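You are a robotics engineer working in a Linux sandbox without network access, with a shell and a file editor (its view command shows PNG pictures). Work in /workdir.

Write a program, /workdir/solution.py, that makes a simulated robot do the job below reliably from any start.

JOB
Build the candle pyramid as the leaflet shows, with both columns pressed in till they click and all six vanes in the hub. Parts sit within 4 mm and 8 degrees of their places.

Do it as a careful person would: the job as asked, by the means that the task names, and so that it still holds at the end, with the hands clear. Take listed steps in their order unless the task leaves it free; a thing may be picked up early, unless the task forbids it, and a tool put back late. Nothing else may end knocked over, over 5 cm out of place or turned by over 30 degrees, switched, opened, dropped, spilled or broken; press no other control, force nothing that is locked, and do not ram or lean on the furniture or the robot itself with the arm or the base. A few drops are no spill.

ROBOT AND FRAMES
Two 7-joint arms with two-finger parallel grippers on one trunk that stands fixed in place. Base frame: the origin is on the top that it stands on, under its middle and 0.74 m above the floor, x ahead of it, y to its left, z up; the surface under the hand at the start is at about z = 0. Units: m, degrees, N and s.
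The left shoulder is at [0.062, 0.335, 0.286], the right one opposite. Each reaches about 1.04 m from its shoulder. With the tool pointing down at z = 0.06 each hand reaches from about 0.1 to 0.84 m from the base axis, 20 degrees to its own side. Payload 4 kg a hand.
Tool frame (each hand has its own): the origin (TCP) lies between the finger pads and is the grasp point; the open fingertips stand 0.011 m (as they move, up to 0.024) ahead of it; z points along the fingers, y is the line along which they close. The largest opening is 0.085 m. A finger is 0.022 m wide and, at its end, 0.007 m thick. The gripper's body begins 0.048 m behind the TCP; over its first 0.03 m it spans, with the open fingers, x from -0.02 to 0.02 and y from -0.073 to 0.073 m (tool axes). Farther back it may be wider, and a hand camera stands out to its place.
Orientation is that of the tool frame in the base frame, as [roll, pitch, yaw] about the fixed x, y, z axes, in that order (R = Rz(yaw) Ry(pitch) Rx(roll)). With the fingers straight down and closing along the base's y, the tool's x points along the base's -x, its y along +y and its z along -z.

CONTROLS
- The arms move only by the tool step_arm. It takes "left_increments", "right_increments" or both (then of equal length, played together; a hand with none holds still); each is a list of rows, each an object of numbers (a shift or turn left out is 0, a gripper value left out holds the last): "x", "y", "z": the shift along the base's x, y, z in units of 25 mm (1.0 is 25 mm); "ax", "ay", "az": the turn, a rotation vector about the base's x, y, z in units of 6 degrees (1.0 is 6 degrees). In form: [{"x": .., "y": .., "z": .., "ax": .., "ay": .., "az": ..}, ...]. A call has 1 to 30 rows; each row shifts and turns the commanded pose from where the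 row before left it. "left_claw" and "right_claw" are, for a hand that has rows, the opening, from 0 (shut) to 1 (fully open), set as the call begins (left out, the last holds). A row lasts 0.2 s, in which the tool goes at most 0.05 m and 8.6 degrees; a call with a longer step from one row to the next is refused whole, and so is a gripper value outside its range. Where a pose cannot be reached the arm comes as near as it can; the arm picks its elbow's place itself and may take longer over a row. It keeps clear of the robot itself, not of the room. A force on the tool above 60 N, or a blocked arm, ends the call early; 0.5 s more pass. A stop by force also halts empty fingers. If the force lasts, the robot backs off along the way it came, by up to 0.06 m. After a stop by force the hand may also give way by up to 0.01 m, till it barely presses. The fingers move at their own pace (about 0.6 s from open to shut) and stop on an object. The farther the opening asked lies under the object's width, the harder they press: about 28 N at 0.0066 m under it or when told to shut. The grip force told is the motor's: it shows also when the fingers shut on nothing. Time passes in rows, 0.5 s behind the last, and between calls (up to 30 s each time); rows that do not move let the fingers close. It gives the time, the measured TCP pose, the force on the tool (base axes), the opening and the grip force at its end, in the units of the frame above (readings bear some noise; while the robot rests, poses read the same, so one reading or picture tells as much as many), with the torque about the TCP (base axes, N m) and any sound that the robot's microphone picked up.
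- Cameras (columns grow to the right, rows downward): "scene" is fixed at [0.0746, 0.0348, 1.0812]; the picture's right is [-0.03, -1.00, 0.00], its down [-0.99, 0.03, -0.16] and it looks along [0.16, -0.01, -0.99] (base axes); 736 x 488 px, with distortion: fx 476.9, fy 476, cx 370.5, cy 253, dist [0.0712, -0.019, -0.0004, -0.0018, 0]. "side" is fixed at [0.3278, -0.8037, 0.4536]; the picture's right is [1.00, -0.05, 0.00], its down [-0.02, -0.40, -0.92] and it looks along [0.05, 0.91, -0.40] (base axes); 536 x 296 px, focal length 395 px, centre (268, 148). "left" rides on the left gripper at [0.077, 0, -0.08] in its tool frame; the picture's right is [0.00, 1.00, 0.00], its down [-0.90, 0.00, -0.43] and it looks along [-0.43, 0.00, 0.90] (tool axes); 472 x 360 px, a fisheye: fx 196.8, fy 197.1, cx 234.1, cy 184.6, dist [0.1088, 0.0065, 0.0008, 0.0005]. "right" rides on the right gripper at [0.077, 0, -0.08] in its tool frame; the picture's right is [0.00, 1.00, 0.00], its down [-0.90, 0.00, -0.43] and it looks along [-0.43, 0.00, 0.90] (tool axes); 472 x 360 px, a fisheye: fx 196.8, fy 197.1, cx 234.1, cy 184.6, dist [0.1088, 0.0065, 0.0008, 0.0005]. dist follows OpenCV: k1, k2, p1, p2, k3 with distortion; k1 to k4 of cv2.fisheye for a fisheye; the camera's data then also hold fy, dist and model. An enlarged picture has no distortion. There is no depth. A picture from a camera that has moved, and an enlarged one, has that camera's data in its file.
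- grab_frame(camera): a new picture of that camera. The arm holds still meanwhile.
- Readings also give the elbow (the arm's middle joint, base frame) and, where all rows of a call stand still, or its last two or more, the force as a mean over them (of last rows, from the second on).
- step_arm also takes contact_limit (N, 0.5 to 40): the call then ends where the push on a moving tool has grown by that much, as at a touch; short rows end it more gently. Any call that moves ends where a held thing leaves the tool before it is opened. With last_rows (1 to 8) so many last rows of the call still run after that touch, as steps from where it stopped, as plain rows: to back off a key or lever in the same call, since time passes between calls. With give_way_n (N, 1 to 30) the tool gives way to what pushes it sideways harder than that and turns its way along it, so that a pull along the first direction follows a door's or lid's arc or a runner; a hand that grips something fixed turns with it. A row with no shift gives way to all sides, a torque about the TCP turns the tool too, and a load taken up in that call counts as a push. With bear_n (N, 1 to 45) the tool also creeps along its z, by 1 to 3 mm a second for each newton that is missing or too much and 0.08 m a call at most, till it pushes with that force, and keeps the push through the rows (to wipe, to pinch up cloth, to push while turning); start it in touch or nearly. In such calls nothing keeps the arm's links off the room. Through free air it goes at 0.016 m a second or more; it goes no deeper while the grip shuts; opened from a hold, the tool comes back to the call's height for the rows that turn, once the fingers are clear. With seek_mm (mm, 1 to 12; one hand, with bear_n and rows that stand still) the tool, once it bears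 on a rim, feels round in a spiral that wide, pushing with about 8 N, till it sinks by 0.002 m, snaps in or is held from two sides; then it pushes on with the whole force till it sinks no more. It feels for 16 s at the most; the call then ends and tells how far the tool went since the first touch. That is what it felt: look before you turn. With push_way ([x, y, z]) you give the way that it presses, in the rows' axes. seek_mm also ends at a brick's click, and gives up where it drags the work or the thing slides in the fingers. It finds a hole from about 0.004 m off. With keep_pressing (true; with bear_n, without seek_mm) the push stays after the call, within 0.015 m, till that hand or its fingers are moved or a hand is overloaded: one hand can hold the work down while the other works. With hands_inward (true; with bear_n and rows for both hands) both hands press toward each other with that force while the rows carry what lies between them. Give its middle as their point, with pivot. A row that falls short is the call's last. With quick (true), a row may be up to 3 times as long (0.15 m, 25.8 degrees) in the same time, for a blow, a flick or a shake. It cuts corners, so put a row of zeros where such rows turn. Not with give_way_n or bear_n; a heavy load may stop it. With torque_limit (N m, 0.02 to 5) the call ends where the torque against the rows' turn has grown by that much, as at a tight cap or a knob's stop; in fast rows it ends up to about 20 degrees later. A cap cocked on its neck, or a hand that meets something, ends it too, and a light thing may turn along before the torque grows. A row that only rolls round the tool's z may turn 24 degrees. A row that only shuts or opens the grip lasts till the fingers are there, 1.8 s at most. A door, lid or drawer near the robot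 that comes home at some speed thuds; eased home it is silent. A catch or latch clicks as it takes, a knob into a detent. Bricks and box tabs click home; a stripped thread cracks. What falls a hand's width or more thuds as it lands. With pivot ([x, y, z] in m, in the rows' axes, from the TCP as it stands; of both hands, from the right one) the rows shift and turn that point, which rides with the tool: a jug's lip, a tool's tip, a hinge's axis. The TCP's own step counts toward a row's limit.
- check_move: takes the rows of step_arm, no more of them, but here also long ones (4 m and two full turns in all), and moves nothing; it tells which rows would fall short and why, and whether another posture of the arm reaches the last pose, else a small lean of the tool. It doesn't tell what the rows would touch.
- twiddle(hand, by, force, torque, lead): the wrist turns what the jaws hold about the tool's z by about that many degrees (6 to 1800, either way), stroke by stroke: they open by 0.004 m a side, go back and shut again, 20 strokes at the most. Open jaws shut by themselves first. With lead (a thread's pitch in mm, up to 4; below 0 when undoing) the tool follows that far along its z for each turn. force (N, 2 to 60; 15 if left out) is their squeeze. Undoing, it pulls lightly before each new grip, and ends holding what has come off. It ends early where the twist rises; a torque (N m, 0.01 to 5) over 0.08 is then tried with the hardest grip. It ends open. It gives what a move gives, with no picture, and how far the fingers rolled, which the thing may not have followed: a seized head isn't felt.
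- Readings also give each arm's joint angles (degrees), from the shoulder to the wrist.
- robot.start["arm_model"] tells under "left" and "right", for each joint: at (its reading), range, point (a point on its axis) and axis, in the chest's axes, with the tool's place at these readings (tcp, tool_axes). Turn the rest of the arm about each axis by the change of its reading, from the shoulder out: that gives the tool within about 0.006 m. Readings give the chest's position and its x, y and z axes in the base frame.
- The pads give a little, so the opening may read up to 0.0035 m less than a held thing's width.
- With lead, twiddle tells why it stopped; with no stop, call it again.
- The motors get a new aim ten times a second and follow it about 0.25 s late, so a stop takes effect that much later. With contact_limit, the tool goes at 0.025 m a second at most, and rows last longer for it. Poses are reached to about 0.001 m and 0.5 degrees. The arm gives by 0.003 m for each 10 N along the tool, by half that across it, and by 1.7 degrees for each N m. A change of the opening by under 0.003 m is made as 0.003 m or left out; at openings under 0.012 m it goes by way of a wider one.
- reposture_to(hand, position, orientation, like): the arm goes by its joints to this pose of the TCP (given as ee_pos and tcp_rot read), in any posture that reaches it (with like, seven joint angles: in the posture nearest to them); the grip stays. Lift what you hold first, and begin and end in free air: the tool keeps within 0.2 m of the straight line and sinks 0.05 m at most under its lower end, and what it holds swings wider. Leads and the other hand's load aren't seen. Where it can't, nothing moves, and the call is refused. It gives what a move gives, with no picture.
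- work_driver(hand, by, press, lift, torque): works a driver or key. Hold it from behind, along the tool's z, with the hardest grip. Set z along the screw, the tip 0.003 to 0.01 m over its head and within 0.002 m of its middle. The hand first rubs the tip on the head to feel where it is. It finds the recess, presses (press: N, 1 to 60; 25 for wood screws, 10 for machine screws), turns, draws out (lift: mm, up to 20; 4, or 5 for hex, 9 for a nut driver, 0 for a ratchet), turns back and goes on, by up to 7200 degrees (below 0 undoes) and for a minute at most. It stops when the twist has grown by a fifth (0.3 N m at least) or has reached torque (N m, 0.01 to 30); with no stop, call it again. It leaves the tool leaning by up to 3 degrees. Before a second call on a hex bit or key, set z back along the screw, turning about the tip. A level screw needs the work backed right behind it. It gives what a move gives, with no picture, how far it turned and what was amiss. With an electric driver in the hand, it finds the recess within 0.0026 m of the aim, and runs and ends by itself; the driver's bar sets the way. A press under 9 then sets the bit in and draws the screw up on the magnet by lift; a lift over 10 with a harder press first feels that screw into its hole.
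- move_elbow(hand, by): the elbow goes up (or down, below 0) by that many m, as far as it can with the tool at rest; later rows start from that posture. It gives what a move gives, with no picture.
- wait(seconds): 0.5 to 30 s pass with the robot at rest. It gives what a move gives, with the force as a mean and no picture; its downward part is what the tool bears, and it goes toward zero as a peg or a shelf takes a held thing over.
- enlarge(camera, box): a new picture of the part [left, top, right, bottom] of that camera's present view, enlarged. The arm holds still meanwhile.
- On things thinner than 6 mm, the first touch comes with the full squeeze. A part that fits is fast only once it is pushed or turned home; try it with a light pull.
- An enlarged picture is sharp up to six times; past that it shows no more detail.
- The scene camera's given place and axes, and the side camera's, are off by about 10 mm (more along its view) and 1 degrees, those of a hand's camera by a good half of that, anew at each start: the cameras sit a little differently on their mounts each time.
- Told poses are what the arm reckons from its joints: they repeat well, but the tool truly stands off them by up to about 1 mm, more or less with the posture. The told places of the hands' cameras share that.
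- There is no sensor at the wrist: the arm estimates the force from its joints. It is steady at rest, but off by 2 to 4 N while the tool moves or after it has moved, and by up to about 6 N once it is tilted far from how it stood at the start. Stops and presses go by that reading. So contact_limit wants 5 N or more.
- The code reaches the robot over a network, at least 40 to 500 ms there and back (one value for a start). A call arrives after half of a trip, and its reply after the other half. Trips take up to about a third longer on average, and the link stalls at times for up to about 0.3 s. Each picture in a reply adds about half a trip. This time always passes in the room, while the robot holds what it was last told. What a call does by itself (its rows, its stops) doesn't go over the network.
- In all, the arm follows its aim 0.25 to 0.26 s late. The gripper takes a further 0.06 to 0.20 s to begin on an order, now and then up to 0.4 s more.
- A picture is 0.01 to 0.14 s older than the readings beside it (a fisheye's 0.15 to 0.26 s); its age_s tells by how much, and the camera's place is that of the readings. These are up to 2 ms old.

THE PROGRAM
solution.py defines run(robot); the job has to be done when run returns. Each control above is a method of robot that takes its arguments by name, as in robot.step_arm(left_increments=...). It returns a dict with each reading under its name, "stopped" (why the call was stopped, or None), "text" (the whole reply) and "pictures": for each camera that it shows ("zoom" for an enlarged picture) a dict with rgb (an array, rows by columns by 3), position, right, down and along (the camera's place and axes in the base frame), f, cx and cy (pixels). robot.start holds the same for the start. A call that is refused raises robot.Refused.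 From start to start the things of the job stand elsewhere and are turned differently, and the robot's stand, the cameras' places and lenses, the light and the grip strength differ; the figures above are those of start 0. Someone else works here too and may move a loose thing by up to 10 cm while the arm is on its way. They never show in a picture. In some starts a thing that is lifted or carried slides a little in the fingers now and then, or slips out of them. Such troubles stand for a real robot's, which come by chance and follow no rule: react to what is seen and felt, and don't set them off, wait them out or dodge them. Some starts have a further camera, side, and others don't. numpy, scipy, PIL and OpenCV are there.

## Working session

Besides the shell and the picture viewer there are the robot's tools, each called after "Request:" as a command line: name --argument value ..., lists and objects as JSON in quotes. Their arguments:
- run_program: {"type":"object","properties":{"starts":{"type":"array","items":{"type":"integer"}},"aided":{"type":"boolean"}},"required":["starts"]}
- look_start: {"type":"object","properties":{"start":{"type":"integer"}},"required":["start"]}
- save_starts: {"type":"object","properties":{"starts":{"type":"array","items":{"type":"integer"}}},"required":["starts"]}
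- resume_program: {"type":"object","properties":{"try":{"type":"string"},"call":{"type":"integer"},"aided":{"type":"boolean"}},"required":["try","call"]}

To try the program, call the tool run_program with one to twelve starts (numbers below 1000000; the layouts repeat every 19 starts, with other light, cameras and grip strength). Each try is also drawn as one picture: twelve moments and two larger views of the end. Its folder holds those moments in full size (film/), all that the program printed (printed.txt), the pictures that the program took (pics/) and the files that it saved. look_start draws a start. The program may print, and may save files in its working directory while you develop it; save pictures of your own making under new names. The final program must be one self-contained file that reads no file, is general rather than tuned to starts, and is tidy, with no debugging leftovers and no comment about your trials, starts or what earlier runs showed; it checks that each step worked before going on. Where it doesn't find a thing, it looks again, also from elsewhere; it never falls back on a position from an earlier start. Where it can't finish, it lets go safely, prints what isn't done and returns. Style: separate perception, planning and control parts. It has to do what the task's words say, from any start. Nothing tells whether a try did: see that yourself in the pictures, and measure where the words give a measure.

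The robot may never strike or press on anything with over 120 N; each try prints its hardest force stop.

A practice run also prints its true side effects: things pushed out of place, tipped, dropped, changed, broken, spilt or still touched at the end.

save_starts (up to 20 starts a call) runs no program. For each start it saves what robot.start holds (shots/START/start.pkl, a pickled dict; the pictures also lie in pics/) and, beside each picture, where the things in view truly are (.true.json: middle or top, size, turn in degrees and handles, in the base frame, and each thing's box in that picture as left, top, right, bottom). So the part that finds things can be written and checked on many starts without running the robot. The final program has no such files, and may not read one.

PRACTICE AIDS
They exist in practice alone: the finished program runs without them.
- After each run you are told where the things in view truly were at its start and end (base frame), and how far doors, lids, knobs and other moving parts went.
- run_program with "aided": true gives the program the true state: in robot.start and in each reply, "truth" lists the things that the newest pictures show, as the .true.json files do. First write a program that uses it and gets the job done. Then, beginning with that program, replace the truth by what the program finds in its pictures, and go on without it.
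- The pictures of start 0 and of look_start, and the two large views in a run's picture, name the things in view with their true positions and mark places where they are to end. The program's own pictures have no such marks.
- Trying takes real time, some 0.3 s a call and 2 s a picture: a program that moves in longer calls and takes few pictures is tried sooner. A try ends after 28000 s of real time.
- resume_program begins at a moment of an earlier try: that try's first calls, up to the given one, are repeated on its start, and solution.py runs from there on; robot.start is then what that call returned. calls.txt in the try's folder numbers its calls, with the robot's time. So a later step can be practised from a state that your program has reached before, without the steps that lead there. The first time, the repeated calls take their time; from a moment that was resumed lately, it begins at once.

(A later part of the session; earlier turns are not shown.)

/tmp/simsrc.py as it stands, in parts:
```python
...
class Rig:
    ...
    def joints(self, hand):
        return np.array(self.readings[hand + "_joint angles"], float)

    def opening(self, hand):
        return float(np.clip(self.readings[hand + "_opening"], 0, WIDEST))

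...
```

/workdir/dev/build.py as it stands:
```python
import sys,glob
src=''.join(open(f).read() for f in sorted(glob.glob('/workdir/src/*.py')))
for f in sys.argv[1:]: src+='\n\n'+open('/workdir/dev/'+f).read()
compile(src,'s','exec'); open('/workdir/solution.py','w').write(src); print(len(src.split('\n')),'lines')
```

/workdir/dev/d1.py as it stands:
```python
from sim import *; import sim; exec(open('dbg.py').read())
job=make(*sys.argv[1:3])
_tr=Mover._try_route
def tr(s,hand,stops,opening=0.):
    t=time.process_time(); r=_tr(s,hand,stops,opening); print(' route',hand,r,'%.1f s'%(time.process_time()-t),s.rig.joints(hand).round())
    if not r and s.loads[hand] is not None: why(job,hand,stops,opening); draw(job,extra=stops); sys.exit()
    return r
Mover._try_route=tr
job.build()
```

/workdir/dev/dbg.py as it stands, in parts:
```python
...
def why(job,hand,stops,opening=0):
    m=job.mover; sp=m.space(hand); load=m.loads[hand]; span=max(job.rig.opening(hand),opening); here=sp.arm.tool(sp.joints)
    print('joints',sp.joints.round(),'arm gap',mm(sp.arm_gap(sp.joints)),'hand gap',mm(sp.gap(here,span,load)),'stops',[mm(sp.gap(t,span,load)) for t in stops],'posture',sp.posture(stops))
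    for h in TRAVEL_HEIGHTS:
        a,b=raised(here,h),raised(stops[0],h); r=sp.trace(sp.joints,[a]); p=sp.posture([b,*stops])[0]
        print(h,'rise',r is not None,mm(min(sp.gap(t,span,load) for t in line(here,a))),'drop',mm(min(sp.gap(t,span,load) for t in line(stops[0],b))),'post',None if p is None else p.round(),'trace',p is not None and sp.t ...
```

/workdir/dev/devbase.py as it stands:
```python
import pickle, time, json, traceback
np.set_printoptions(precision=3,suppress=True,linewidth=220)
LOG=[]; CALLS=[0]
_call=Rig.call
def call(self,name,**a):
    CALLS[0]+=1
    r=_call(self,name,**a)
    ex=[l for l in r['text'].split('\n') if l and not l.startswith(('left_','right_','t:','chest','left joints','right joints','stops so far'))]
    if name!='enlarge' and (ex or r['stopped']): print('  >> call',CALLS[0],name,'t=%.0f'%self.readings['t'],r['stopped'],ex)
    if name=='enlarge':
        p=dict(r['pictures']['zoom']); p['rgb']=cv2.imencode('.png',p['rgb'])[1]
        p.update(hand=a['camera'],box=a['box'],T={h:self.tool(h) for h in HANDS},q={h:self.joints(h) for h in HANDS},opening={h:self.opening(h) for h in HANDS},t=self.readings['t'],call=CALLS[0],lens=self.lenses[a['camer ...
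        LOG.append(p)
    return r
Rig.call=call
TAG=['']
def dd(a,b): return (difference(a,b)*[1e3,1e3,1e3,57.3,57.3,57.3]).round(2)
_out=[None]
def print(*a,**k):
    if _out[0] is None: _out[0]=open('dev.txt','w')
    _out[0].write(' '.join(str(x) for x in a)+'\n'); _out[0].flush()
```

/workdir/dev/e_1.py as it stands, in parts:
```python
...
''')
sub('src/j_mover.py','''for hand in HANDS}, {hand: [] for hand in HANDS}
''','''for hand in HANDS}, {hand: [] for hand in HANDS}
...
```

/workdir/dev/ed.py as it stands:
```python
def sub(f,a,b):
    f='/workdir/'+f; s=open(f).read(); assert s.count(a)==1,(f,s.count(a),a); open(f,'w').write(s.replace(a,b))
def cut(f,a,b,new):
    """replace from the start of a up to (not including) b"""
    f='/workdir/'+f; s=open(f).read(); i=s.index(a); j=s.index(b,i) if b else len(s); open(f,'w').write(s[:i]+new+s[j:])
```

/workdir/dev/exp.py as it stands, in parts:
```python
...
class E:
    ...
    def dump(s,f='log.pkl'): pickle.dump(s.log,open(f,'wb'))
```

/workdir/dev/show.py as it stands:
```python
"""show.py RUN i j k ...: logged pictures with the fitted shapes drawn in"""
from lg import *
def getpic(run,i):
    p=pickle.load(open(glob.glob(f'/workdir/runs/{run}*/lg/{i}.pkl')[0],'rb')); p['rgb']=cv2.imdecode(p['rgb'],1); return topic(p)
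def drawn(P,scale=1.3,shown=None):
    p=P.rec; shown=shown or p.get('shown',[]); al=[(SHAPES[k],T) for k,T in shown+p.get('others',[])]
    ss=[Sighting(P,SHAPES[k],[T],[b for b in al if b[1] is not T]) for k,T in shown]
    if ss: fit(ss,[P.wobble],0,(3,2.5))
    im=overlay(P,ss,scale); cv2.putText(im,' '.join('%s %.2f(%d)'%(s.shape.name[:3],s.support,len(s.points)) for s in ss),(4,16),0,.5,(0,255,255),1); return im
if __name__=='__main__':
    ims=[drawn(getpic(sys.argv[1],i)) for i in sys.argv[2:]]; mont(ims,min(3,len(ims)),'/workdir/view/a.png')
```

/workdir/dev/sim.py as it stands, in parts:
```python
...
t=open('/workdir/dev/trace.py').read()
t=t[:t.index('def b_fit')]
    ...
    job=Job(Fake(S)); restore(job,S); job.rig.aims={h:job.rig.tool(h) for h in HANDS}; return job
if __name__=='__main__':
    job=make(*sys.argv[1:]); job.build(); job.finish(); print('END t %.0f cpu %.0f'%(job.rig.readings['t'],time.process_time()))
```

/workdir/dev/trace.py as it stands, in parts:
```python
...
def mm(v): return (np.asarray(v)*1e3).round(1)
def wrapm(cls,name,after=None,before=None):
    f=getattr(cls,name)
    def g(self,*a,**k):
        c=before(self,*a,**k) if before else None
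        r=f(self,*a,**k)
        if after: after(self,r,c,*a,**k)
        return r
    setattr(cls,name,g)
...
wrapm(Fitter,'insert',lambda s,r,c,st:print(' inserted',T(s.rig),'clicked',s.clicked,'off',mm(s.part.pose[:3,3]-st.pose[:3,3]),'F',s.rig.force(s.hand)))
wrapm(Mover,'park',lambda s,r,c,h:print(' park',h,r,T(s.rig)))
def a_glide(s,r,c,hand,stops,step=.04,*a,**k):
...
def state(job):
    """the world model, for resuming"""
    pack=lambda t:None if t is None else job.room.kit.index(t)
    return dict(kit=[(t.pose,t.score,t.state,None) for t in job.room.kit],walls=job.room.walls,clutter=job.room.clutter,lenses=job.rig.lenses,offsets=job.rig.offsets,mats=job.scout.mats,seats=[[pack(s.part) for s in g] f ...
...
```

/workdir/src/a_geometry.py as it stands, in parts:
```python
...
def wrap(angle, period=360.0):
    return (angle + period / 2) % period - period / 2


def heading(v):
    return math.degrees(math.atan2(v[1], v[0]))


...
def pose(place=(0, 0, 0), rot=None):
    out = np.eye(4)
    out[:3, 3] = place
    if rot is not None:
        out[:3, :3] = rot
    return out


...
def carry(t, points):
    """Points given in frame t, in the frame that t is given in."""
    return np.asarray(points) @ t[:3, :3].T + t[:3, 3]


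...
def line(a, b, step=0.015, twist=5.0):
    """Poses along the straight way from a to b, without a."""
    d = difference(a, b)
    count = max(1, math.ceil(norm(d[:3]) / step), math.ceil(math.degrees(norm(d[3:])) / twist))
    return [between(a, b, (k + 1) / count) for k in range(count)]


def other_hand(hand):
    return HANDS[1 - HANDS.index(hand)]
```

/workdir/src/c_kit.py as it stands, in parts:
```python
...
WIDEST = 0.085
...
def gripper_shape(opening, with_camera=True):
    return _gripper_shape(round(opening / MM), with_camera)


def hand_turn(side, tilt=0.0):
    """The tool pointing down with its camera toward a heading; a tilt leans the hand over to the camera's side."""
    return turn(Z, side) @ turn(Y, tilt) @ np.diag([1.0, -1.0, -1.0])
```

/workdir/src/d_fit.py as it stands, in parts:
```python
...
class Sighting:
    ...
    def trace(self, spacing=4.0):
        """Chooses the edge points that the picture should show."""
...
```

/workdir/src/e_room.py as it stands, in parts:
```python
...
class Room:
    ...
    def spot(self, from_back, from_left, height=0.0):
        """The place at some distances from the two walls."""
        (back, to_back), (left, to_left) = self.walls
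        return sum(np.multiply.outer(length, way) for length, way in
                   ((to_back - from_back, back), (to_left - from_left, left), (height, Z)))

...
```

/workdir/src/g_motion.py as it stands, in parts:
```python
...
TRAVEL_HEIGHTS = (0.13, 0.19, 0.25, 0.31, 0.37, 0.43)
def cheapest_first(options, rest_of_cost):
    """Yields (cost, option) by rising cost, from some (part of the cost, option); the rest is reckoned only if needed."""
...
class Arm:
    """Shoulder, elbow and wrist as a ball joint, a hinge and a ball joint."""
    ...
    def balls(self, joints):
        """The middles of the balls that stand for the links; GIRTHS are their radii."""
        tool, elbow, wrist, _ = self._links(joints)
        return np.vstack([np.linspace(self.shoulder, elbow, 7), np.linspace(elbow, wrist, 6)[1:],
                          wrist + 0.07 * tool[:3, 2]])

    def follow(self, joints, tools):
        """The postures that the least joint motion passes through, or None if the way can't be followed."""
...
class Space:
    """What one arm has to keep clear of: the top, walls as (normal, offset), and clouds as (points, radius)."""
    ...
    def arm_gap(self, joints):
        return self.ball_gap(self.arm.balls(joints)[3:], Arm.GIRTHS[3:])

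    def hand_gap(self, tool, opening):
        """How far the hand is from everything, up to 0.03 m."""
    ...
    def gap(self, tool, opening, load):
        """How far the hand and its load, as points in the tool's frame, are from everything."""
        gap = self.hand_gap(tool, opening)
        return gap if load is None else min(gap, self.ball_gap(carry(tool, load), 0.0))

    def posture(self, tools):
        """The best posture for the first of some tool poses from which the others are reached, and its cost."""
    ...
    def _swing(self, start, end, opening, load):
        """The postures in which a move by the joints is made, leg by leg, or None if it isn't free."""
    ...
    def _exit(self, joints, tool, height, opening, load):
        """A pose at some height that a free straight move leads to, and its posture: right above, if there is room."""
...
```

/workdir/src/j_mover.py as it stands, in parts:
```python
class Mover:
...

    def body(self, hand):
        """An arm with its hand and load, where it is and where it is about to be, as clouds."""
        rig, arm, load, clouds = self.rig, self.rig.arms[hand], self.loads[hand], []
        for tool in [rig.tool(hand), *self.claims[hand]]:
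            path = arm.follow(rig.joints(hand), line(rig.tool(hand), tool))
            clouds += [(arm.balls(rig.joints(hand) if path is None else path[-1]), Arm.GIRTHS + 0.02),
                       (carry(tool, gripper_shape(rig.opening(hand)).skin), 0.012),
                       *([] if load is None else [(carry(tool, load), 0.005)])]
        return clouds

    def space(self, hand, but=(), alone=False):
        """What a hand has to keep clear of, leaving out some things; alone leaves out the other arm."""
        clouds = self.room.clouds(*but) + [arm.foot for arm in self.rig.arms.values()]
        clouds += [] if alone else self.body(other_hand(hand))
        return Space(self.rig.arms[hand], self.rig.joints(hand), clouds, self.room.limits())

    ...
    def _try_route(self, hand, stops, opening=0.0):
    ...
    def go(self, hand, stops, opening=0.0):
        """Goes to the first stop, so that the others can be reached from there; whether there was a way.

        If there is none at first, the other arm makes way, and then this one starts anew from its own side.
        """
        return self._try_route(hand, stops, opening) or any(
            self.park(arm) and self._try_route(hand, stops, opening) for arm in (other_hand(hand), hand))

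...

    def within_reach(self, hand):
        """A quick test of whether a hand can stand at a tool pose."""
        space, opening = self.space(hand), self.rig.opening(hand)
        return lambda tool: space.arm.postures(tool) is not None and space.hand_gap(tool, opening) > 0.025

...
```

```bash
        proud = [seat for seat in self.seats if seat.part and seat.pushes_due]
        if base.state == LOST:
            self.sought.discard(base)
            self.seek()
            if base.state == LOST:
                raise Setback("the base wasn't found")
        elif self.doubtful or (milestone and not proud and self.inspected_at != milestone):
            self.scout.inspect(self.seats, next(self.turns) / 2)
            self.doubtful, self.inspected_at = False, milestone
        elif not self.sought.issuperset(self.room.lost):
            self.seek()
        elif proud:
            self.push_home(proud[0])
        elif seats:
            self.inspected_at = None if milestone != "bar" else milestone
            self.fit_one(seats)
        else:
            return True
        return False

    def build(self):
        """Works till all is done, or till too many setbacks come in a row."""
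        surveyed, setbacks, most_fitted = False, 0, 0
        for _ in range(self.MOST_ROUNDS):
            try:
                if not surveyed:
                    self.scout.first_survey(next(self.turns))
                    surveyed = True
                elif self.advance():
                    return
            except Setback as setback:
                print(f"Setback: {setback}.")
                setbacks += 1
            fitted = sum(seat.part is not None for seat in self.seats)
            if fitted > most_fitted:
                setbacks, most_fitted = 0, fitted
            if setbacks >= self.PATIENCE:
                return

    def finish(self):
        """Takes both hands away, and tells what isn't done."""
        for hand in HANDS:
            with contextlib.suppress(Setback):
                self.mover.park(hand)
        missing = collections.Counter(" or ".join(seat.kinds) for seat in self.seats if seat.part is None)
        print("Not fitted: " + ", ".join(f"{count} {kind}" for kind, count in missing.items()) if missing
              else "The pyramid is built.")


def run(robot):
    job = Job(robot)
    job.build()
    job.finish()
E
python3 - <<'E'
from ed import *
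sub('src/a_geometry.py','import collections\n','import collections\nimport contextlib\n')
cut('dev/trace.py','def a_meas(','def a_watch','''def a_meas(s,r,c,part,chain,stage,places,hands,reach):
    P=through(chain)
    print(' meas',''.join(h[0] for h in hands),'sup %.2f %.2f %.2f'%r,'part',dd(c[0],P).round(1),'guide',dd(c[1],stage.pose).round(1),'off',mm(P[:3,3]-stage.pose[:3,3]),'%.1f'%np.degrees(norm(difference(stage.nearest(P),P)[3:])),'pic',len(LOG)-len(hands))
    G=Places.under(stage.guides)
    for p in LOG[-len(hands):]: p['shown']=[(part.kind,P)]+[(g.kind,g.pose) for g in G]; p['others']=[(t.kind,t.pose) for t in s.room.things if t is not part and t not in G]; p['before']=c[0]
wrapm(Scout,'measure',a_meas,lambda s,part,chain,stage,*a:(TAG.__setitem__(0,'meas'),through(chain),stage.pose)[1:])
def a_insp(s,r,c,seats,*a):
    print('INSPECT',T(s.rig),'pics',c,'..',len(LOG)-1,'cpu %.0f'%time.process_time())
    for p in LOG[c:]: p['shown']=[(t.kind,t.pose) for t in s.room.things if t.lineage[0].kind=='base']; p['others']=[(t.kind,t.pose) for t in s.room.things if t.lineage[0].kind!='base']
    for q in seats:
        if q.part: print('   ',q.part.kind,dd(q.nearest(q.part.pose),q.part.pose).round(1),'%.2f'%q.part.score,q.pushes_due or '')
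wrapm(Scout,'inspect',a_insp,lambda s,*a:(TAG.__setitem__(0,'inspect'),len(LOG))[1])
wrapm(Room,'lose',None,lambda s,t:print(' LOSE',t.kind,t.state,mm(t.middle)))
''')
sub('dev/trace.py',"hand,part,stage):\n    d=","hand,part,stage,*a):\n    d=")
sub('dev/trace.py',"(t.pose,t.score,t.state,pack(t.carrier))","(t.pose,t.score,t.state,None)")
sub('dev/trace.py',"t.pose,t.score,t.state,t.carrier=p,sc,st,None if c is None else kit[c]","t.pose,t.score,t.state=p,sc,st")
sub('dev/trace.py',"for s,p in zip(g,ps): s.part=None if p is None else kit[p]","for s,p in zip(g,ps):\n            if p is not None: s.book(kit[p])")
sub('dev/trace.py',"wrapm(Job,'fit_one',None,b_fit)","wrapm(Job,'advance',None,b_fit)")
sub('src/k_scout.py','''            support = fit(sightings, [place], 0.003) * min(1.0, 0.4 + colour_support(sightings, self.mats))
''','''            part.score = fit(sightings, [place], 0.003) * min(1.0, 0.4 + colour_support(sightings, self.mats))
''')
sub('src/k_scout.py','and support > (0.3 if','and part.score > (0.3 if')
sub('dev/sim.py','Scout.measure=lambda s,*a:(1.,1.)','Scout.measure=lambda s,*a:(1.,1.,1.)')
sub('dev/sim.py',"wrapm(Scout,'measure'\",","wrapm(Scout,'measure'\",\"wrapm(Scout,'inspect'\",")
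sub('dev/sim.py',"job.build(); print","job.build(); job.finish(); print")
E
timeout 550 python3 sim.py 014_start0 608
```

```text
PLAN t977 c608 knob [ 100.9 -243.9    8.4] lean 0 left Seat cost 32/127 tilt 30 side -115 cpu 4
 park right True t996 c616
 watch True t1008 c620 side -61 (own -89) elev 27 dist 0.23 cpu 1.5

PLAN t1022 c629 hub [ 134.7 -126.8   10.8] lean 0 left Seat cost 0/72 tilt 0 side -164 cpu 7
 watch True t1043 c639 side -67 (own -134) elev 15 dist 0.27 cpu 1.2

PLAN t1060 c649 vane [139.7 105.3   6.5] lean 37 right Seat cost 40/177 tilt 24 side 83 cpu 10
 park left True t1063 c650
 watch True t1098 c663 side 80 (own 1) elev 27 dist 0.28 cpu 1.5

PLAN t1113 c672 vane [201.3 160.1   7.1] lean 37 left Seat cost 10/99 tilt 30 side 78 cpu 14
 park right True t1117 c673
 watch True t1141 c684 side -61 (own 61) elev 27 dist 0.28 cpu 1.4

PLAN t1156 c693 vane [331.9 158.4   6.4] lean 31 left Seat cost 18/131 tilt 25 side -151 cpu 18
 park right True t1160 c694
 park left True t1163 c695
 watch True t1198 c709 side -101 (own 1) elev 27 dist 0.28 cpu 1.5

PLAN t1212 c718 vane [423.1 416.2   5.9] lean 30 left Seat cost 18/120 tilt 28 side -24 cpu 29
 watch True t1248 c732 side -161 (own -59) elev 27 dist 0.28 cpu 1.8

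PLAN t1262 c741 vane [485.7 154.7   6.2] lean 30 left Seat cost 18/211 tilt 14 side 98 cpu 32
 watch True t1305 c756 side 159 (own -119) elev 27 dist 0.28 cpu 4.2

PLAN t1320 c765 vane [159.9 268.4   6.4] lean 29 right Spot cost 11/245 tilt 34 side -175 cpu 48
 park left True t1323 c766
 park left True t1337 c774
 park right True t1347 c776
 park left True t1349 c777
 park right True t1351 c778
 park left True t1352 c779
 park right True t1354 c780
 park left True t1355 c781
 park right True t1356 c782
 LOSE vane loose [159.9 268.4   6.4]
Setback: the vane can't be brought to its place as it is held.
Setback: no vane could be taken.
Setback: no vane could be taken.
Setback: no vane could be taken.
Setback: no vane could be taken.
Setback: no vane could be taken.
Setback: no vane could be taken.
Setback: no vane could be taken.
Setback: no vane could be taken.
Setback: no vane could be taken.
 park left True t1375 c791
 park right True t1386 c795
Not fitted: 1 vane
END t 1386 cpu 56
```

```bash
cd /workdir/dev; python3 - <<'E'
from ed import *
sub('dev/sim.py','''if __name__=='__main__':
''','''if __name__=='__main__':
    d='/workdir/runs/sim_'+sys.argv[1].replace('sim_','')+'/st'; os.makedirs(d,exist_ok=True)
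    wrapm(Job,'advance',None,lambda s:pickle.dump(state(s),open(d+'/%d.pkl'%CALLS[0],'wb')))
''')
cut('dev/dbg.py','    for h in TRAVEL_HEIGHTS',None,'''    best=sp.posture(stops)[0]
    for h in TRAVEL_HEIGHTS if best is not None else ():
        a,r=sp._exit(sp.joints,here,h,span,load); b,_=sp._exit(best,stops[0],h,span,load)
        if a is None or b is None: print(h,'exit',a is not None,b is not None); continue
        p=sp.posture([b,*stops])[0]
        print(h,'exits',mm(a[:3,3]-here[:3,3]),mm(sp.gap(a,span,load)),mm(b[:3,3]-stops[0][:3,3]),mm(sp.gap(b,span,load)),'from',r.round(),'post',None if p is None else p.round(),'trace',p is not None and sp.trace(p,stops) is not None,'swing',p is not None and bool(sp._swing(r,p,span,load)))
''')
E
timeout 550 python3 sim.py 014_start0 608 >/dev/null; python3 d1.py sim_014_start0 765
```

```text
PLAN t1320 c765 vane [159.9 268.4   6.4] lean 29 right Spot cost 11/245 tilt 34 side -175 cpu 11
 route right False 1.6 s [100.  29.  -0.  86.  45.  97.  53.]
 route left True 0.1 s [  9.  -6.   3. 103.   0.  84. 113.]
 park left True t1323 c766
 route right True 0.1 s [ 48.  45. -34. 111.  27.   3.  88.]
 route right False 0.1 s [ 52.  47. -32. 107.  26.   4.  87.]
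joints [ 52.  47. -32. 107.  26.   4.  87.] arm gap 50.0 hand gap 19.2 stops [np.float64(-12.0), np.float64(-12.0), np.float64(1.0)] posture (None, inf)
```

View /workdir/view/a.png

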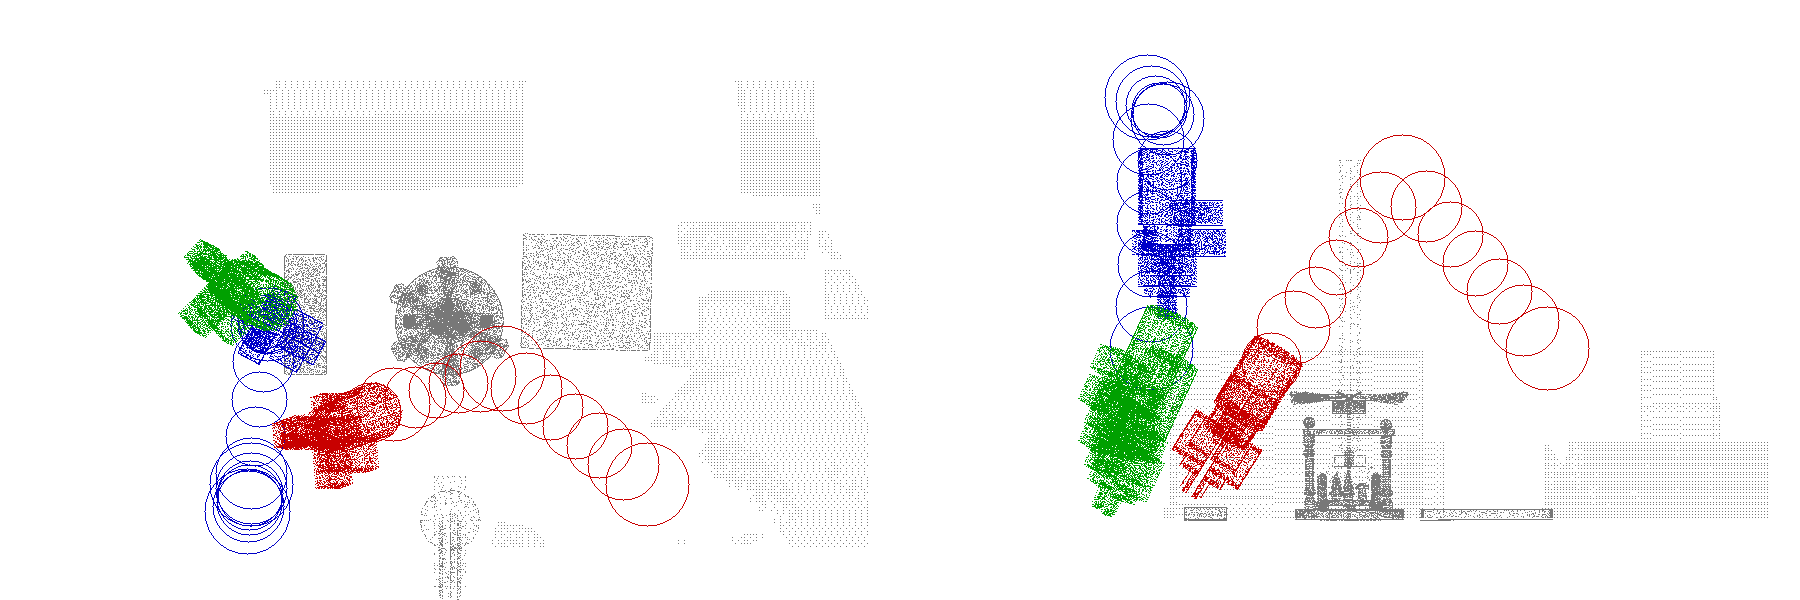

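```bash
cd /workdir/dev; python3 - <<'E'
from ed import *
cut('src/j_mover.py','    def body(self','    def space(','''    def _cloud(self, hand, tool, joints):
        """An arm with its hand and load, as clouds."""
        load = self.loads[hand]
        return [(self.rig.arms[hand].balls(joints), Arm.GIRTHS + 0.02),
                (carry(tool, gripper_shape(self.rig.opening(hand)).skin), 0.012),
                *([] if load is None else [(carry(tool, load), 0.005)])]

    def body(self, hand):
        """An arm where it is and where it is about to be, as clouds."""
        rig, clouds = self.rig, []
        for tool in [rig.tool(hand), *self.claims[hand]]:
            path = rig.arms[hand].follow(rig.joints(hand), line(rig.tool(hand), tool))
            clouds += self._cloud(hand, tool, rig.joints(hand) if path is None else path[-1])
        return clouds

''')
cut('src/j_mover.py','''        return self._try_route(hand, stops, opening) or any(''','    def within_reach','''        if self._try_route(hand, stops, opening):
            return True
        posture, _ = self.space(hand, alone=True).posture(stops)
        if posture is None:
            return False
        wanted = [cloud for stop in stops for cloud in self._cloud(hand, stop, posture)]
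        return any(self.park(*how) and self._try_route(hand, stops, opening) for how in ((other_hand(hand), wanted), (hand,)))

    def park(self, hand, wanted=()):
        """Takes a hand up and out to its own side, well clear of the other arm and of some clouds that it wants."""
        side, space = heading(self.rig.tool(hand)[:3, 0]), self.space(hand)
        later = Space(space.arm, space.joints, [*wanted, *self.body(other_hand(hand))], space.walls)
        across = (0.16, 0.24, 0.12) if hand == "left" else (1.15, 1.05, 1.25)
        tools = [pose(self.room.spot(back, left, height), hand_turn(way)) for left in across
                 for back in (0.33, 0.42, 0.24) for height in (0.36, 0.48) for way in (side, 0, 180, 90, -90)]

        def rest_of_cost(tool):
            posture, cost = space.posture([tool])
            if posture is None or space.hand_gap(tool, WIDEST) < 0.025:
                return math.inf
            return cost + 3000 * (0.08 - later.hand_gap(tool, WIDEST) - later.arm_gap(posture))

        ways = cheapest_first(((0.1 * abs(wrap(heading(t[:3, 0]) - side)) + 100 * t[2, 3], t) for t in tools), rest_of_cost)
        return any(self._try_route(hand, [tool]) for _, tool in itertools.islice(ways, 0, 12, 2))

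''')
E
timeout 550 python3 sim.py sim_014_start0 765 | head -20
```

```text
PLAN t1320 c765 vane [159.9 268.4   6.4] lean 29 right Spot cost 11/245 tilt 34 side -175 cpu 11Traceback (most recent call last):
  File "/workdir/dev/sim.py", line 53, in <module>
    job=make(*sys.argv[1:]); job.build(); job.finish(); print('END t %.0f cpu %.0f'%(job.rig.readings['t'],time.process_time()))
                             ~~~~~~~~~^^
  File "/tmp/simsrc.py", line 2639, in build
    elif self.advance():
         ~~~~~~~~~~~~^^
  File "<string>", line 7, in g
  File "/tmp/simsrc.py", line 2626, in advance
    self.fit_one(seats)
    ~~~~~~~~~~~~^^^^^^^
  File "/tmp/simsrc.py", line 2569, in fit_one
    fitter.pick()
    ~~~~~~~~~~~^^
  File "/tmp/simsrc.py", line 2319, in pick
    self._grasp()
    ~~~~~~~~~~~^^
  File "/tmp/simsrc.py", line 2305, in _grasp
    path = self._approach(self.plan.opening, twist)
  File "/tmp/simsrc.py", line 2284, in _approach
    if not self.mover.go(hand, [path[0], *twist_path(part, plan.tool, twist)], opening):
           ~~~~~~~~~~~~~^^^^^^^^^^^^^^^^^^^^^^^^^^^^^^^^^^^^^^^^^^^^^^^^^^^^^^^^^^^^^^^
  File "/tmp/simsrc.py", line 2033, in go
    return any(self.park(*how) and self._try_route(hand, stops, opening) for how in ((other_hand(hand), wanted), (hand,)))
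  File "/tmp/simsrc.py", line 2033, in <genexpr>
    return any(self.park(*how) and self._try_route(hand, stops, opening) for how in ((other_hand(hand), wanted), (hand,)))
               ~~~~~~~~~^^^^^^
  File "<string>", line 8, in g
TypeError: <lambda>() takes 4 positional arguments but 5 were given
```

```bash
cd /workdir/dev; sed -i "s/lambda s,r,c,h:print(' park'/lambda s,r,c,h,*a:print(' park'/" trace.py; timeout 550 python3 sim.py sim_014_start0 765 | head -20; cd ..; python3 dev/build.py devbase.py trace.py
```

```text
PLAN t1320 c765 vane [159.9 268.4   6.4] lean 29 right Spot cost 11/245 tilt 34 side -175 cpu 11
 park left True t1323 c766
 park left True t1338 c774

PLAN t1353 c779 vane [440.  390.   78.1] lean 35 left Seat cost 48/151 tilt 28 side -49 cpu 14
 park right True t1360 c780
 watch True t1393 c794 side -141 (own -59) elev 40 dist 0.34 cpu 3.2
 park left True t1411 c804
 park right True t1426 c808
The pyramid is built.
END t 1426 cpu 19
2769 lines
```

Request:
resume_program --try "014_start0" --call 608

```text
start 0: the program ran to its end; ended at 2032 s after 563 calls; force stops 0; side effects: none; picture: runs/016_start0/film.png
truly, at the start (base frame, m): round pyramid base middle [0.332, 0.002, 0.015], turned -89.0 degrees; red column knob middle [0.159, -0.2, 0.009], turned 133.0 degrees; red column knob middle [0.101, -0.243, 0.009], turned 70.0 degrees; white turntable middle [0.57, -0.209, 0.095], turned -176.0 degrees; small toadstool middle [0.509, -0.014, 0.018], turned -162.0 degrees; small fir tree middle [0.218, -0.131, 0.027], turned -27.0 degrees; small fir tree middle [0.204, -0.3, 0.027], turned -117.0 degrees; red candle middle [0.379, -0.257, 0.034], turned -91.0 degrees; red candle middle [0.378, -0.312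, 0.034], turned -91.0 degrees; red candle middle [0.439, -0.258, 0.034], turned -91.0 degrees; red candle middle [0.438, -0.313, 0.034], turned -91.0 degrees; cross bar middle [0.484, 0.008, 0.005], turned -94.0 degrees; red vane hub middle [0.135, -0.126, 0.011], turned 92.0 degrees; wooden vane middle [0.423, 0.416, 0.006], turned 151.0 degrees; wooden vane middle [0.16, 0.268, 0.006], turned 5.0 degrees; wooden vane middle [0.201, 0.16, 0.007], turned -102.0 degrees
truly, at the end (base frame, m): round pyramid base middle [0.332, 0.003, 0.015], turned -89.0 degrees; red column knob middle [0.33, 0.067, 0.163], turned 129.0 degrees; red column knob middle [0.334, -0.06, 0.161], turned 99.0 degrees; white turntable middle [0.332, 0.003, 0.099], turned -147.0 degrees; small toadstool middle [0.321, -0.019, 0.044], turned 164.0 degrees; small fir tree middle [0.357, 0.005, 0.053], turned -4.0 degrees; small fir tree middle [0.319, 0.024, 0.052], turned -32.0 degrees; red candle middle [0.28, -0.044, 0.047], turned -161.0 degrees; red candle middle [0.384, 0.049, 0.046], turned -61.0 degrees; red candle middle [0.278, 0.047, 0.046], turned 23.0 degrees; red candle middle [0.387, -0.041, 0.048], turned -65.0 degrees; cross bar middle [0.332, 0.003, 0.146], turned -89.0 degrees; red vane hub middle [0.332, 0.003, 0.189], turned 122.0 degrees; wooden vane middle [0.299, 0.054, 0.198], turned 123.0 degrees; wooden vane middle [0.16, 0.268, 0.006], turned 5.0 degrees; wooden vane middle [0.304, -0.05, 0.201], turned -117.0 degrees
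```

```bash
cd /workdir; cut -c1-170 runs/016_start0/dev.txt | head -150
```

```text
PLAN t977 c608 knob [ 100.9 -243.9    8.4] lean 0 left Seat cost 32/127 tilt 30 side -115 cpu 4
 confirm 0.98 [-0.6  0.5  0. ] 0.4 pic 0
 picked t996 c616 opening 18.7
 park right True t1001 c617
 meas l sup 0.97 0.00 0.92 part [-0.4 -0.2  0.9  2.  -1.   0.2] guide [ 1.6 -2.3  2.9  0.9  0.3  0.2] off [-3.6  1.5 77.6] 1.5 pic 1
 watch True t1015 c622 side -61 (own -89) elev 27 dist 0.23 cpu 1.5
 meas lr sup 0.83 0.79 0.88 part [-0.   0.   0.5  0.4 -0.3  0.1] guide [-0.9  0.4 -0.  -0.  -0.2 -0.1] off [ 1.2  0.2 22.7] 0.4 pic 2
 meas lr sup 0.87 0.83 0.84 part [-0.1  0.  -0.1 -0.8  1.   0.3] guide [ 0.2 -0.4 -0.2  0.2  0.1  0. ] off [-0.   0.1 12.9] 1.0 pic 4
  press t1023 c630 asked -5.7 got [-0.2  0.4 -5.5] F [-1.2  2.6  2.8]
 entered t1023 c630 off [0.3 0.2 6.7]
  press t1026 c632 asked -4.2 got [-0.1  0.2 -1.7] F [-1.1  1.2  1.7]
  press t1029 c634 asked -4.0 got [ 0.  -0.3 -0.6] F [-1.2  0.8  1.5]
  press t1033 c636 asked -5.0 got [ 0.  -0.4 -0.9] F [-1.   1.   1.9]
 inserted t1033 c636 clicked False off [ 0.2 -0.3  3.5] F [-1.   1.   1.9]
 meas lr sup 0.88 0.70 0.77 part [ 0.3  0.4  0.6 -0.4 -2.3  0.1] guide [-0.  -0.2 -0.   0.  -0.1  0.3] off [0.1 0.5 4.2] 2.4 pic 6

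PLAN t1036 c640 knob [332.9 -61.6 165.6] lean 3 right NoneType cost 0/16 tilt 3 side 17 cpu 8
 park left True t1041 c641
 confirm 0.96 [ 0.5 -0.2 -0. ] 0.9 pic 8
  press t1057 c649 asked -11.1 got [-0.1  0.3 -5.1] F [ 0.7 -0.2  0.8]
  press t1063 c651 asked -14.4 got [ 0.3  0.  -0.7] F [-1.2  1.5  0.9]
  press t1070 c653 asked -18.9 got [ 0.  -0.1  0.1] F [-0.9 -0.7  0.1]
 watch True t1078 c655 side 60 (own 16) elev 15 dist 0.23 cpu 0.8
 meas rl sup 0.93 0.79 0.84 part [ 0.5  0.4 -2.7 -0.6  1.9  0. ] guide [ 0.4  0.1  0.  -0.2  0.2 -0.2] off [0.6 0.6 1.5] 0.8 pic 9

PLAN t1078 c657 hub [ 134.7 -126.8   10.8] lean 0 left Seat cost 0/74 tilt 0 side 16 cpu 10
 park right True t1085 c658
 confirm 0.65 [-0.2 -0.5  0. ] 0.4 pic 11
 picked t1100 c666 opening 55.6
 meas l sup 0.70 0.92 0.92 part [-0.3 -0.2 -0.1 -0.  -0.1  0.7] guide [ 0.  -1.2  1.1  0.6  0.1 -0.4] off [-22.5 -22.6  84. ] 0.7 pic 12
 watch True t1114 c671 side -81 (own 46) elev 15 dist 0.28 cpu 1.4
 meas lr sup 0.46 0.93 0.95 part [ 1.2 -0.6  1.5 -0.1 -0.4 -0.4] guide [-0.   0.1 -0.8 -0.1 -0.   0.3] off [ 0.6  1.  29.9] 0.8 pic 13
 meas lr sup 0.46 0.97 0.98 part [ 0.   0.1 -0.2  0.  -0.   0. ] guide [ 0.   0.   0.  -0.   0.1 -0. ] off [ 0.  -0.1 18.7] 0.2 pic 15
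  press t1121 c679 asked -5.1 got [ 0.1  0.2 -5.6] F [-2.5  1.9 -0.2]
 entered t1121 c679 off [ 0.4 -0.1 12. ]
  press t1123 c680 asked -3.5 got [-0.9 -0.2 -3. ] F [-2.6  2.1 -0.4]
  press t1125 c681 asked -4.5 got [ 0.2  0.1 -4.9] F [-1.5  2.5 -0.4]
  press t1128 c683 asked -3.6 got [ 0.   0.3 -2.9] F [-2.2  1.9 -0.2]
  press t1131 c685 asked -4.2 got [-0.2  0.5  0. ] F [-2.8  2.4 -0.2]
 inserted t1131 c685 clicked False off [-0.4  0.5  1.2] F [-2.8  2.4 -0.2]
 meas lr sup 0.45 0.97 0.98 part [-0.4 -0.6 -0.  -0.2 -0.5 -0.2] guide [-1.2  0.7  0.3 -0.4 -0.3  0.1] off [-0.1  1.3  0.8] 0.4 pic 17

PLAN t1135 c689 vane [139.7 105.3   6.5] lean 37 right Seat cost 40/178 tilt 24 side 83 cpu 15
 park left True t1140 c690
 confirm 0.93 [ 0.6 -2.1  0.2] 1.8 pic 19
 picked t1158 c698 opening 7.9
 meas r sup 0.81 0.78 0.78 part [-0.9 -0.3  0.5 -1.   3.4  0.1] guide [-1.   0.1 -0.7  0.4  0.5  0.8] off [-0.2 -0.3 83.6] 3.2 pic 20
 watch True t1175 c706 side 59 (own 2) elev 15 dist 0.23 cpu 1.6
 meas rl sup 0.56 0.77 0.74 part [ 0.8  0.   1.2 -1.4 -1.3 -1. ] guide [-0.4 -0.6 -0.3 -0.3 -0.3 -0.8] off [ 1.7  0.5 26.1] 1.5 pic 21
 meas rl sup 0.53 0.74 0.73 part [-0.2 -0.1 -0.9 -0.  -0.3  0.1] guide [-0.2 -0.1 -0.6 -0.  -0.2 -0.1] off [ 0.4  0.6 15.1] 0.4 pic 23
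  press t1183 c714 asked -6.0 got [-0.8  1.  -6. ] F [-0.3 -0.3  0.6]
 entered t1183 c714 off [-0.4  0.7  9. ]
  press t1185 c715 asked -4.0 got [ 0.2 -0.1 -3.9] F [-0.9 -0.6 -1.5]
  press t1187 c716 asked -4.1 got [ 0.2  0.  -3.6] F [-1.1 -1.3  3.5]
  press t1190 c718 asked -5.1 got [ 0.  -0.4 -1.8] F [0.1 0.2 1.6]
 inserted t1190 c718 clicked False off [ 0.   0.2 -0.3] F [0.1 0.2 1.6]
 meas rl sup 0.50 0.67 0.70 part [ 2.1 -0.6  0.7  0.1  3.6  0.7] guide [ 1.8 -0.4  0.1  0.6  2.  -0.4] off [0.4 0.  0.4] 2.0 pic 25

PLAN t1193 c722 vane [201.3 160.1   7.1] lean 37 left Seat cost 10/100 tilt 30 side 78 cpu 21
 park right True t1200 c723
 confirm 0.79 [ 0.4 -0.1 -0. ] 2.2 pic 27
 picked t1214 c731 opening 7.9
 meas l sup 0.69 0.77 0.81 part [ 0.3 -0.5  0.1 -4.7  1.4 -0. ] guide [-0.7  0.8  0.4  0.5 -0.1  0.9] off [ 0.9 -1.2 82.5] 5.6 pic 28
 watch True t1227 c736 side -61 (own 62) elev 27 dist 0.28 cpu 1.4
 meas lr sup 0.70 0.62 0.64 part [ 0.4  0.1 -1.3 -0.2 -2.1  0.2] guide [-0.4  0.1  0.1 -0.2 -0.3  0.1] off [-0.  -0.9 22.6] 1.7 pic 29
 meas lr sup 0.66 0.59 0.61 part [-0.1  0.1  0.2 -0.2  0.1 -0.2] guide [-0.1  0.2  0.2 -0.2 -0.1  0.3] off [ 0.2 -0.1 15.2] 0.5 pic 31
  press t1234 c744 asked -5.0 got [-0.7 -0.2 -5.3] F [-0.1  1.8  0.8]
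 entered t1234 c744 off [ 0.3 -0.2  8.7]
  press t1236 c745 asked -3.7 got [-0.2 -0.1 -4.1] F [-0.8  2.4  0.5]
  press t1238 c746 asked -3.6 got [-0.2 -0.1 -3.5] F [-1.2  1.8  0.5]
  press t1241 c748 asked -4.3 got [ 0.4  0.1 -2.2] F [-2.1  1.7  2.9]
 inserted t1241 c748 clicked False off [ 0.3 -0.3 -1.1] F [-2.1  1.7  2.9]
 meas lr sup 0.44 0.67 0.68 part [1.8 0.3 0.1 1.1 1.6 0.4] guide [ 1.   0.6 -0.7 -0.1  0.9  0.8] off [-0.2 -0.9 -0.2] 1.4 pic 33

PLAN t1244 c752 vane [331.9 158.4   6.4] lean 31 left Seat cost 18/130 tilt 25 side -151 cpu 26
 park right True t1254 c753
 park left True t1260 c754
 confirm 0.77 [-0.5  0.6 -0. ] 0.8 pic 35
 picked t1278 c764 opening 7.9
 meas l sup 0.77 0.81 0.87 part [ 0.8  0.5  0.4  0.7  0.1 -0.8] guide [ 0.7  0.5  0.   0.4  0.5 -0.3] off [ 2.4 -0.3 82.5] 0.8 pic 36
 watch True t1298 c770 side -101 (own 4) elev 27 dist 0.28 cpu 1.4
 meas lr sup 0.51 0.69 0.70 part [ 0.3  0.  -0.3  0.4 -0.3  0.5] guide [-0.2  0.3  0.1 -1.2  0.1 -0.1] off [-0.2 -0.1 24. ] 1.5 pic 37
 meas lr sup 0.56 0.69 0.70 part [-0.4  0.   0.7 -0.2  0.2  0.7] guide [ 0.  -0.2  0.1 -0.   0.  -0. ] off [ 0.6 -0.2 15.9] 1.0 pic 39
  press t1306 c778 asked -6.1 got [-0.7  0.3 -5.8] F [-1.8  3.   0.8]
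 entered t1306 c778 off [-0.   0.   9.2]
  press t1308 c779 asked -4.3 got [ 0.   0.1 -4.2] F [-1.9  2.4  1. ]
  press t1310 c780 asked -4.1 got [ 0.  -0.1 -3.7] F [-2.   1.5  1. ]
  press t1313 c782 asked -4.7 got [ 0.5 -0.3 -0.8] F [-2.2  1.3  1.5]
 inserted t1313 c782 clicked False off [ 0.5 -0.3  0.6] F [-2.2  1.3  1.5]
 meas lr sup 0.77 0.60 0.61 part [ 2.6 -0.4 -0.2 -0.3  3.  -0.3] guide [ 1.7 -0.4 -0.8 -0.1  1.6 -0.6] off [-0.3 -0.3  1.2] 1.5 pic 41

PLAN t1316 c786 vane [423.1 416.2   5.9] lean 30 left Seat cost 18/123 tilt 28 side -24 cpu 39
 confirm 0.88 [-0.8 -1.2 -0.1] 1.4 pic 43
 picked t1333 c794 opening 7.9
 meas l sup 0.79 0.86 0.87 part [-0.6  0.2  1.4 -1.6  1.4 -1.1] guide [ 1.   0.2 -0.9 -0.3  1.6  0. ] off [-0.2 -3.3 84.3] 1.8 pic 44
 watch True t1354 c802 side -161 (own -56) elev 27 dist 0.28 cpu 1.6
 meas lr sup 0.68 0.59 0.59 part [ 0.6  0.  -1.2 -0.  -1.8  1.1] guide [-0.2 -0.1  0.3 -0.1  0.   0.1] off [-1.1  0.6 22.7] 2.3 pic 45
 meas lr sup 0.70 0.53 0.53 part [ 0.1  0.1 -0.2  0.1 -0.5  0.2] guide [ 0.4  0.1 -0.5  0.1 -0.  -0. ] off [-0.1 -0.4 15.8] 0.7 pic 47
  press t1362 c810 asked -5.6 got [ 0.3  0.6 -5.4] F [-0.9  2.  -0.5]
 entered t1362 c810 off [-0.1 -0.2  9.2]
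  press t1363 c811 asked -4.2 got [-0.2  0.2 -4.4] F [-1.   2.2  0.2]
  press t1365 c812 asked -3.8 got [ 0.   0.  -3.6] F [-0.5  1.7 -0.1]
  press t1369 c814 asked -4.4 got [ 0.4 -0.6 -1.3] F [-0.7  2.1  3.1]
 inserted t1369 c814 clicked False off [ 0.1 -0.6 -0.1] F [-0.7  2.1  3.1]
 meas lr sup 0.67 0.66 0.66 part [ 1.   0.3  1.3 -0.9  3.   0. ] guide [0.2 0.4 0.1 0.3 0.9 0.1] off [-0.3  0.1  1.2] 2.6 pic 49

PLAN t1372 c818 vane [485.7 154.7   6.2] lean 30 left Seat cost 18/214 tilt 14 side 98 cpu 43
 confirm 0.72 [-0.1 -0.   0. ] 1.6 pic 51
 picked t1390 c826 opening 7.9
 meas l sup 0.75 0.79 0.85 part [-0.4  0.4  1.3  0.7 -0.3 -0.5] guide [ 0.3  0.4 -0.  -0.1 -0.3  0.5] off [-2.2 -0.2 83.9] 1.5 pic 52
 watch True t1412 c832 side 179 (own -116) elev 40 dist 0.34 cpu 7.4
 meas lr sup 0.65 0.69 0.69 part [ 0.6 -0.1 -0.6 -0.3 -0.   0.6] guide [ 0.2  0.2 -0.1  0.1  0.2 -0.2] off [-0.5  0.2 23.7] 0.8 pic 53
 meas lr sup 0.75 0.68 0.68 part [ 0.1  0.  -0.2 -0.  -0.3  0.2] guide [ 0.  -0.  -0.2  0.1 -0.   0.1] off [ 0.   0.  15.6] 0.4 pic 55
  press t1420 c840 asked -6.0 got [-0.6 -0.1 -6.3] F [-1.   2.1  0. ]
 entered t1420 c840 off [-0.7 -0.1  8.7]
  press t1422 c841 asked -3.7 got [-0.3  0.1 -4.4] F [-1.   1.8  0.3]
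  press t1423 c842 asked -3.3 got [ 0.3 -0.1 -3.7] F [-1.4  1.5  1.2]
  press t1427 c844 asked -3.3 got [ 0.6 -0.3  0. ] F [-1.5  1.9  3.6]
 inserted t1427 c844 clicked False off [-0.1 -0.5  0.6] F [-1.5  1.9  3.6]
 meas lr sup 0.63 0.62 0.64 part [ 1.7 -0.3  0.2 -1.2  3.7 -0.6] guide [ 1.  -0.4 -0.2  1.   1.9 -0.5] off [0.  0.3 1.1] 2.8 pic 57

PLAN t1430 c848 vane [159.9 268.4   6.4] lean 29 right Spot cost 11/244 tilt 34 side -175 cpu 63
 park left True t1445 c849
 confirm 0.80 [ 0.6 -0.5 -0. ] 1.8 pic 59
Setback: the fingers missed the vane.
SURVEY t1480 c868 lost [] ba64 ho32 ra55 tu94 hu65 ba100 co83 co83 va92 va77 va79 va88 va72 va93 ca100 ca100 ca97 ca99 tr71 tr94 to82 kn99 kn96 cpu 65
SURVEY t1536 c901 lost [] ba64 ho32 ra55 tu94 hu65 ba100 co83 co83 va92 va77 va79 va88 va72 va93 ca100 ca100 ca97 ca99 tr71 tr94 to82 kn99 kn96 cpu 81
Setback: no vane could be taken.
SURVEY t1599 c935 lost [] ba64 ho32 ra55 tu94 hu65 ba100 co83 co83 va92 va77 va79 va88 va72 va93 ca100 ca100 ca97 ca99 tr71 tr94 to82 kn99 kn96 cpu 98
Setback: no vane could be taken.
SURVEY t1660 c968 lost [] ba64 ho32 ra55 tu94 hu65 ba100 co83 co83 va92 va77 va79 va88 va72 va93 ca100 ca100 ca97 ca99 tr71 tr94 to82 kn99 kn96 cpu 114
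Setback: no vane could be taken.
SURVEY t1718 c1000 lost [] ba64 ho32 ra55 tu94 hu65 ba100 co83 co83 va92 va77 va79 va88 va72 va93 ca100 ca100 ca97 ca99 tr71 tr94 to82 kn99 kn96 cpu 130
Setback: no vane could be taken.
SURVEY t1773 c1033 lost [] ba64 ho32 ra55 tu94 hu65 ba100 co83 co83 va92 va77 va79 va88 va72 va93 ca100 ca100 ca97 ca99 tr71 tr94 to82 kn99 kn96 cpu 146
Setback: no vane could be taken.
SURVEY t1824 c1064 lost [] ba64 ho32 ra55 tu94 hu65 ba100 co83 co83 va92 va77 va79 va88 va72 va93 ca100 ca100 ca97 ca99 tr71 tr94 to82 kn99 kn96 cpu 161
Setback: no vane could be taken.
SURVEY t1895 c1101 lost [] ba64 ho32 ra55 tu94 hu65 ba100 co83 co83 va92 va77 va79 va88 va72 va93 ca100 ca100 ca97 ca99 tr71 tr94 to82 kn99 kn96 cpu 178
Setback: no vane could be taken.
SURVEY t1958 c1135 lost [] ba64 ho32 ra55 tu94 hu65 ba100 co83 co83 va92 va77 va79 va88 va72 va93 ca100 ca100 ca97 ca99 tr71 tr94 to82 kn99 kn96 cpu 194
Setback: no vane could be taken.
SURVEY t2017 c1167 lost [] ba64 ho32 ra55 tu94 hu65 ba100 co83 co83 va92 va77 va79 va88 va72 va93 ca100 ca100 ca97 ca99 tr71 tr94 to82 kn99 kn96 cpu 210
Setback: no vane could be taken.
 park left True t2025 c1168
 park right True t2032 c1171
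Not fitted: 1 vane
END real 1168 cpu 210 calls 1171
```

View /workdir/runs/016_start0/film.png

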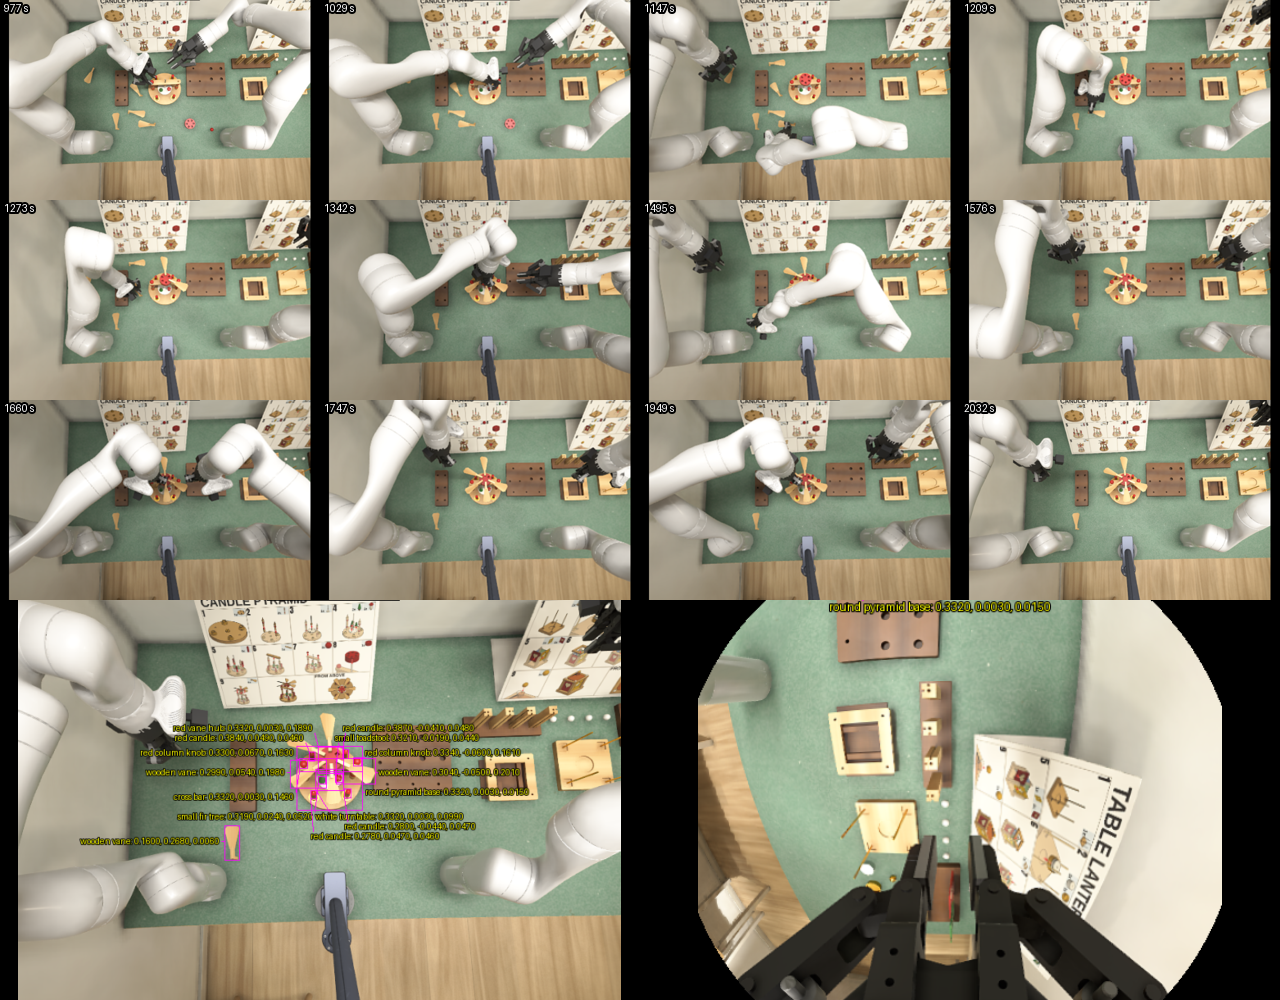

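```bash
cd /workdir/dev; python3 show.py 016_start0 12 15 16 23 24 25
```

```text
(no output)
```

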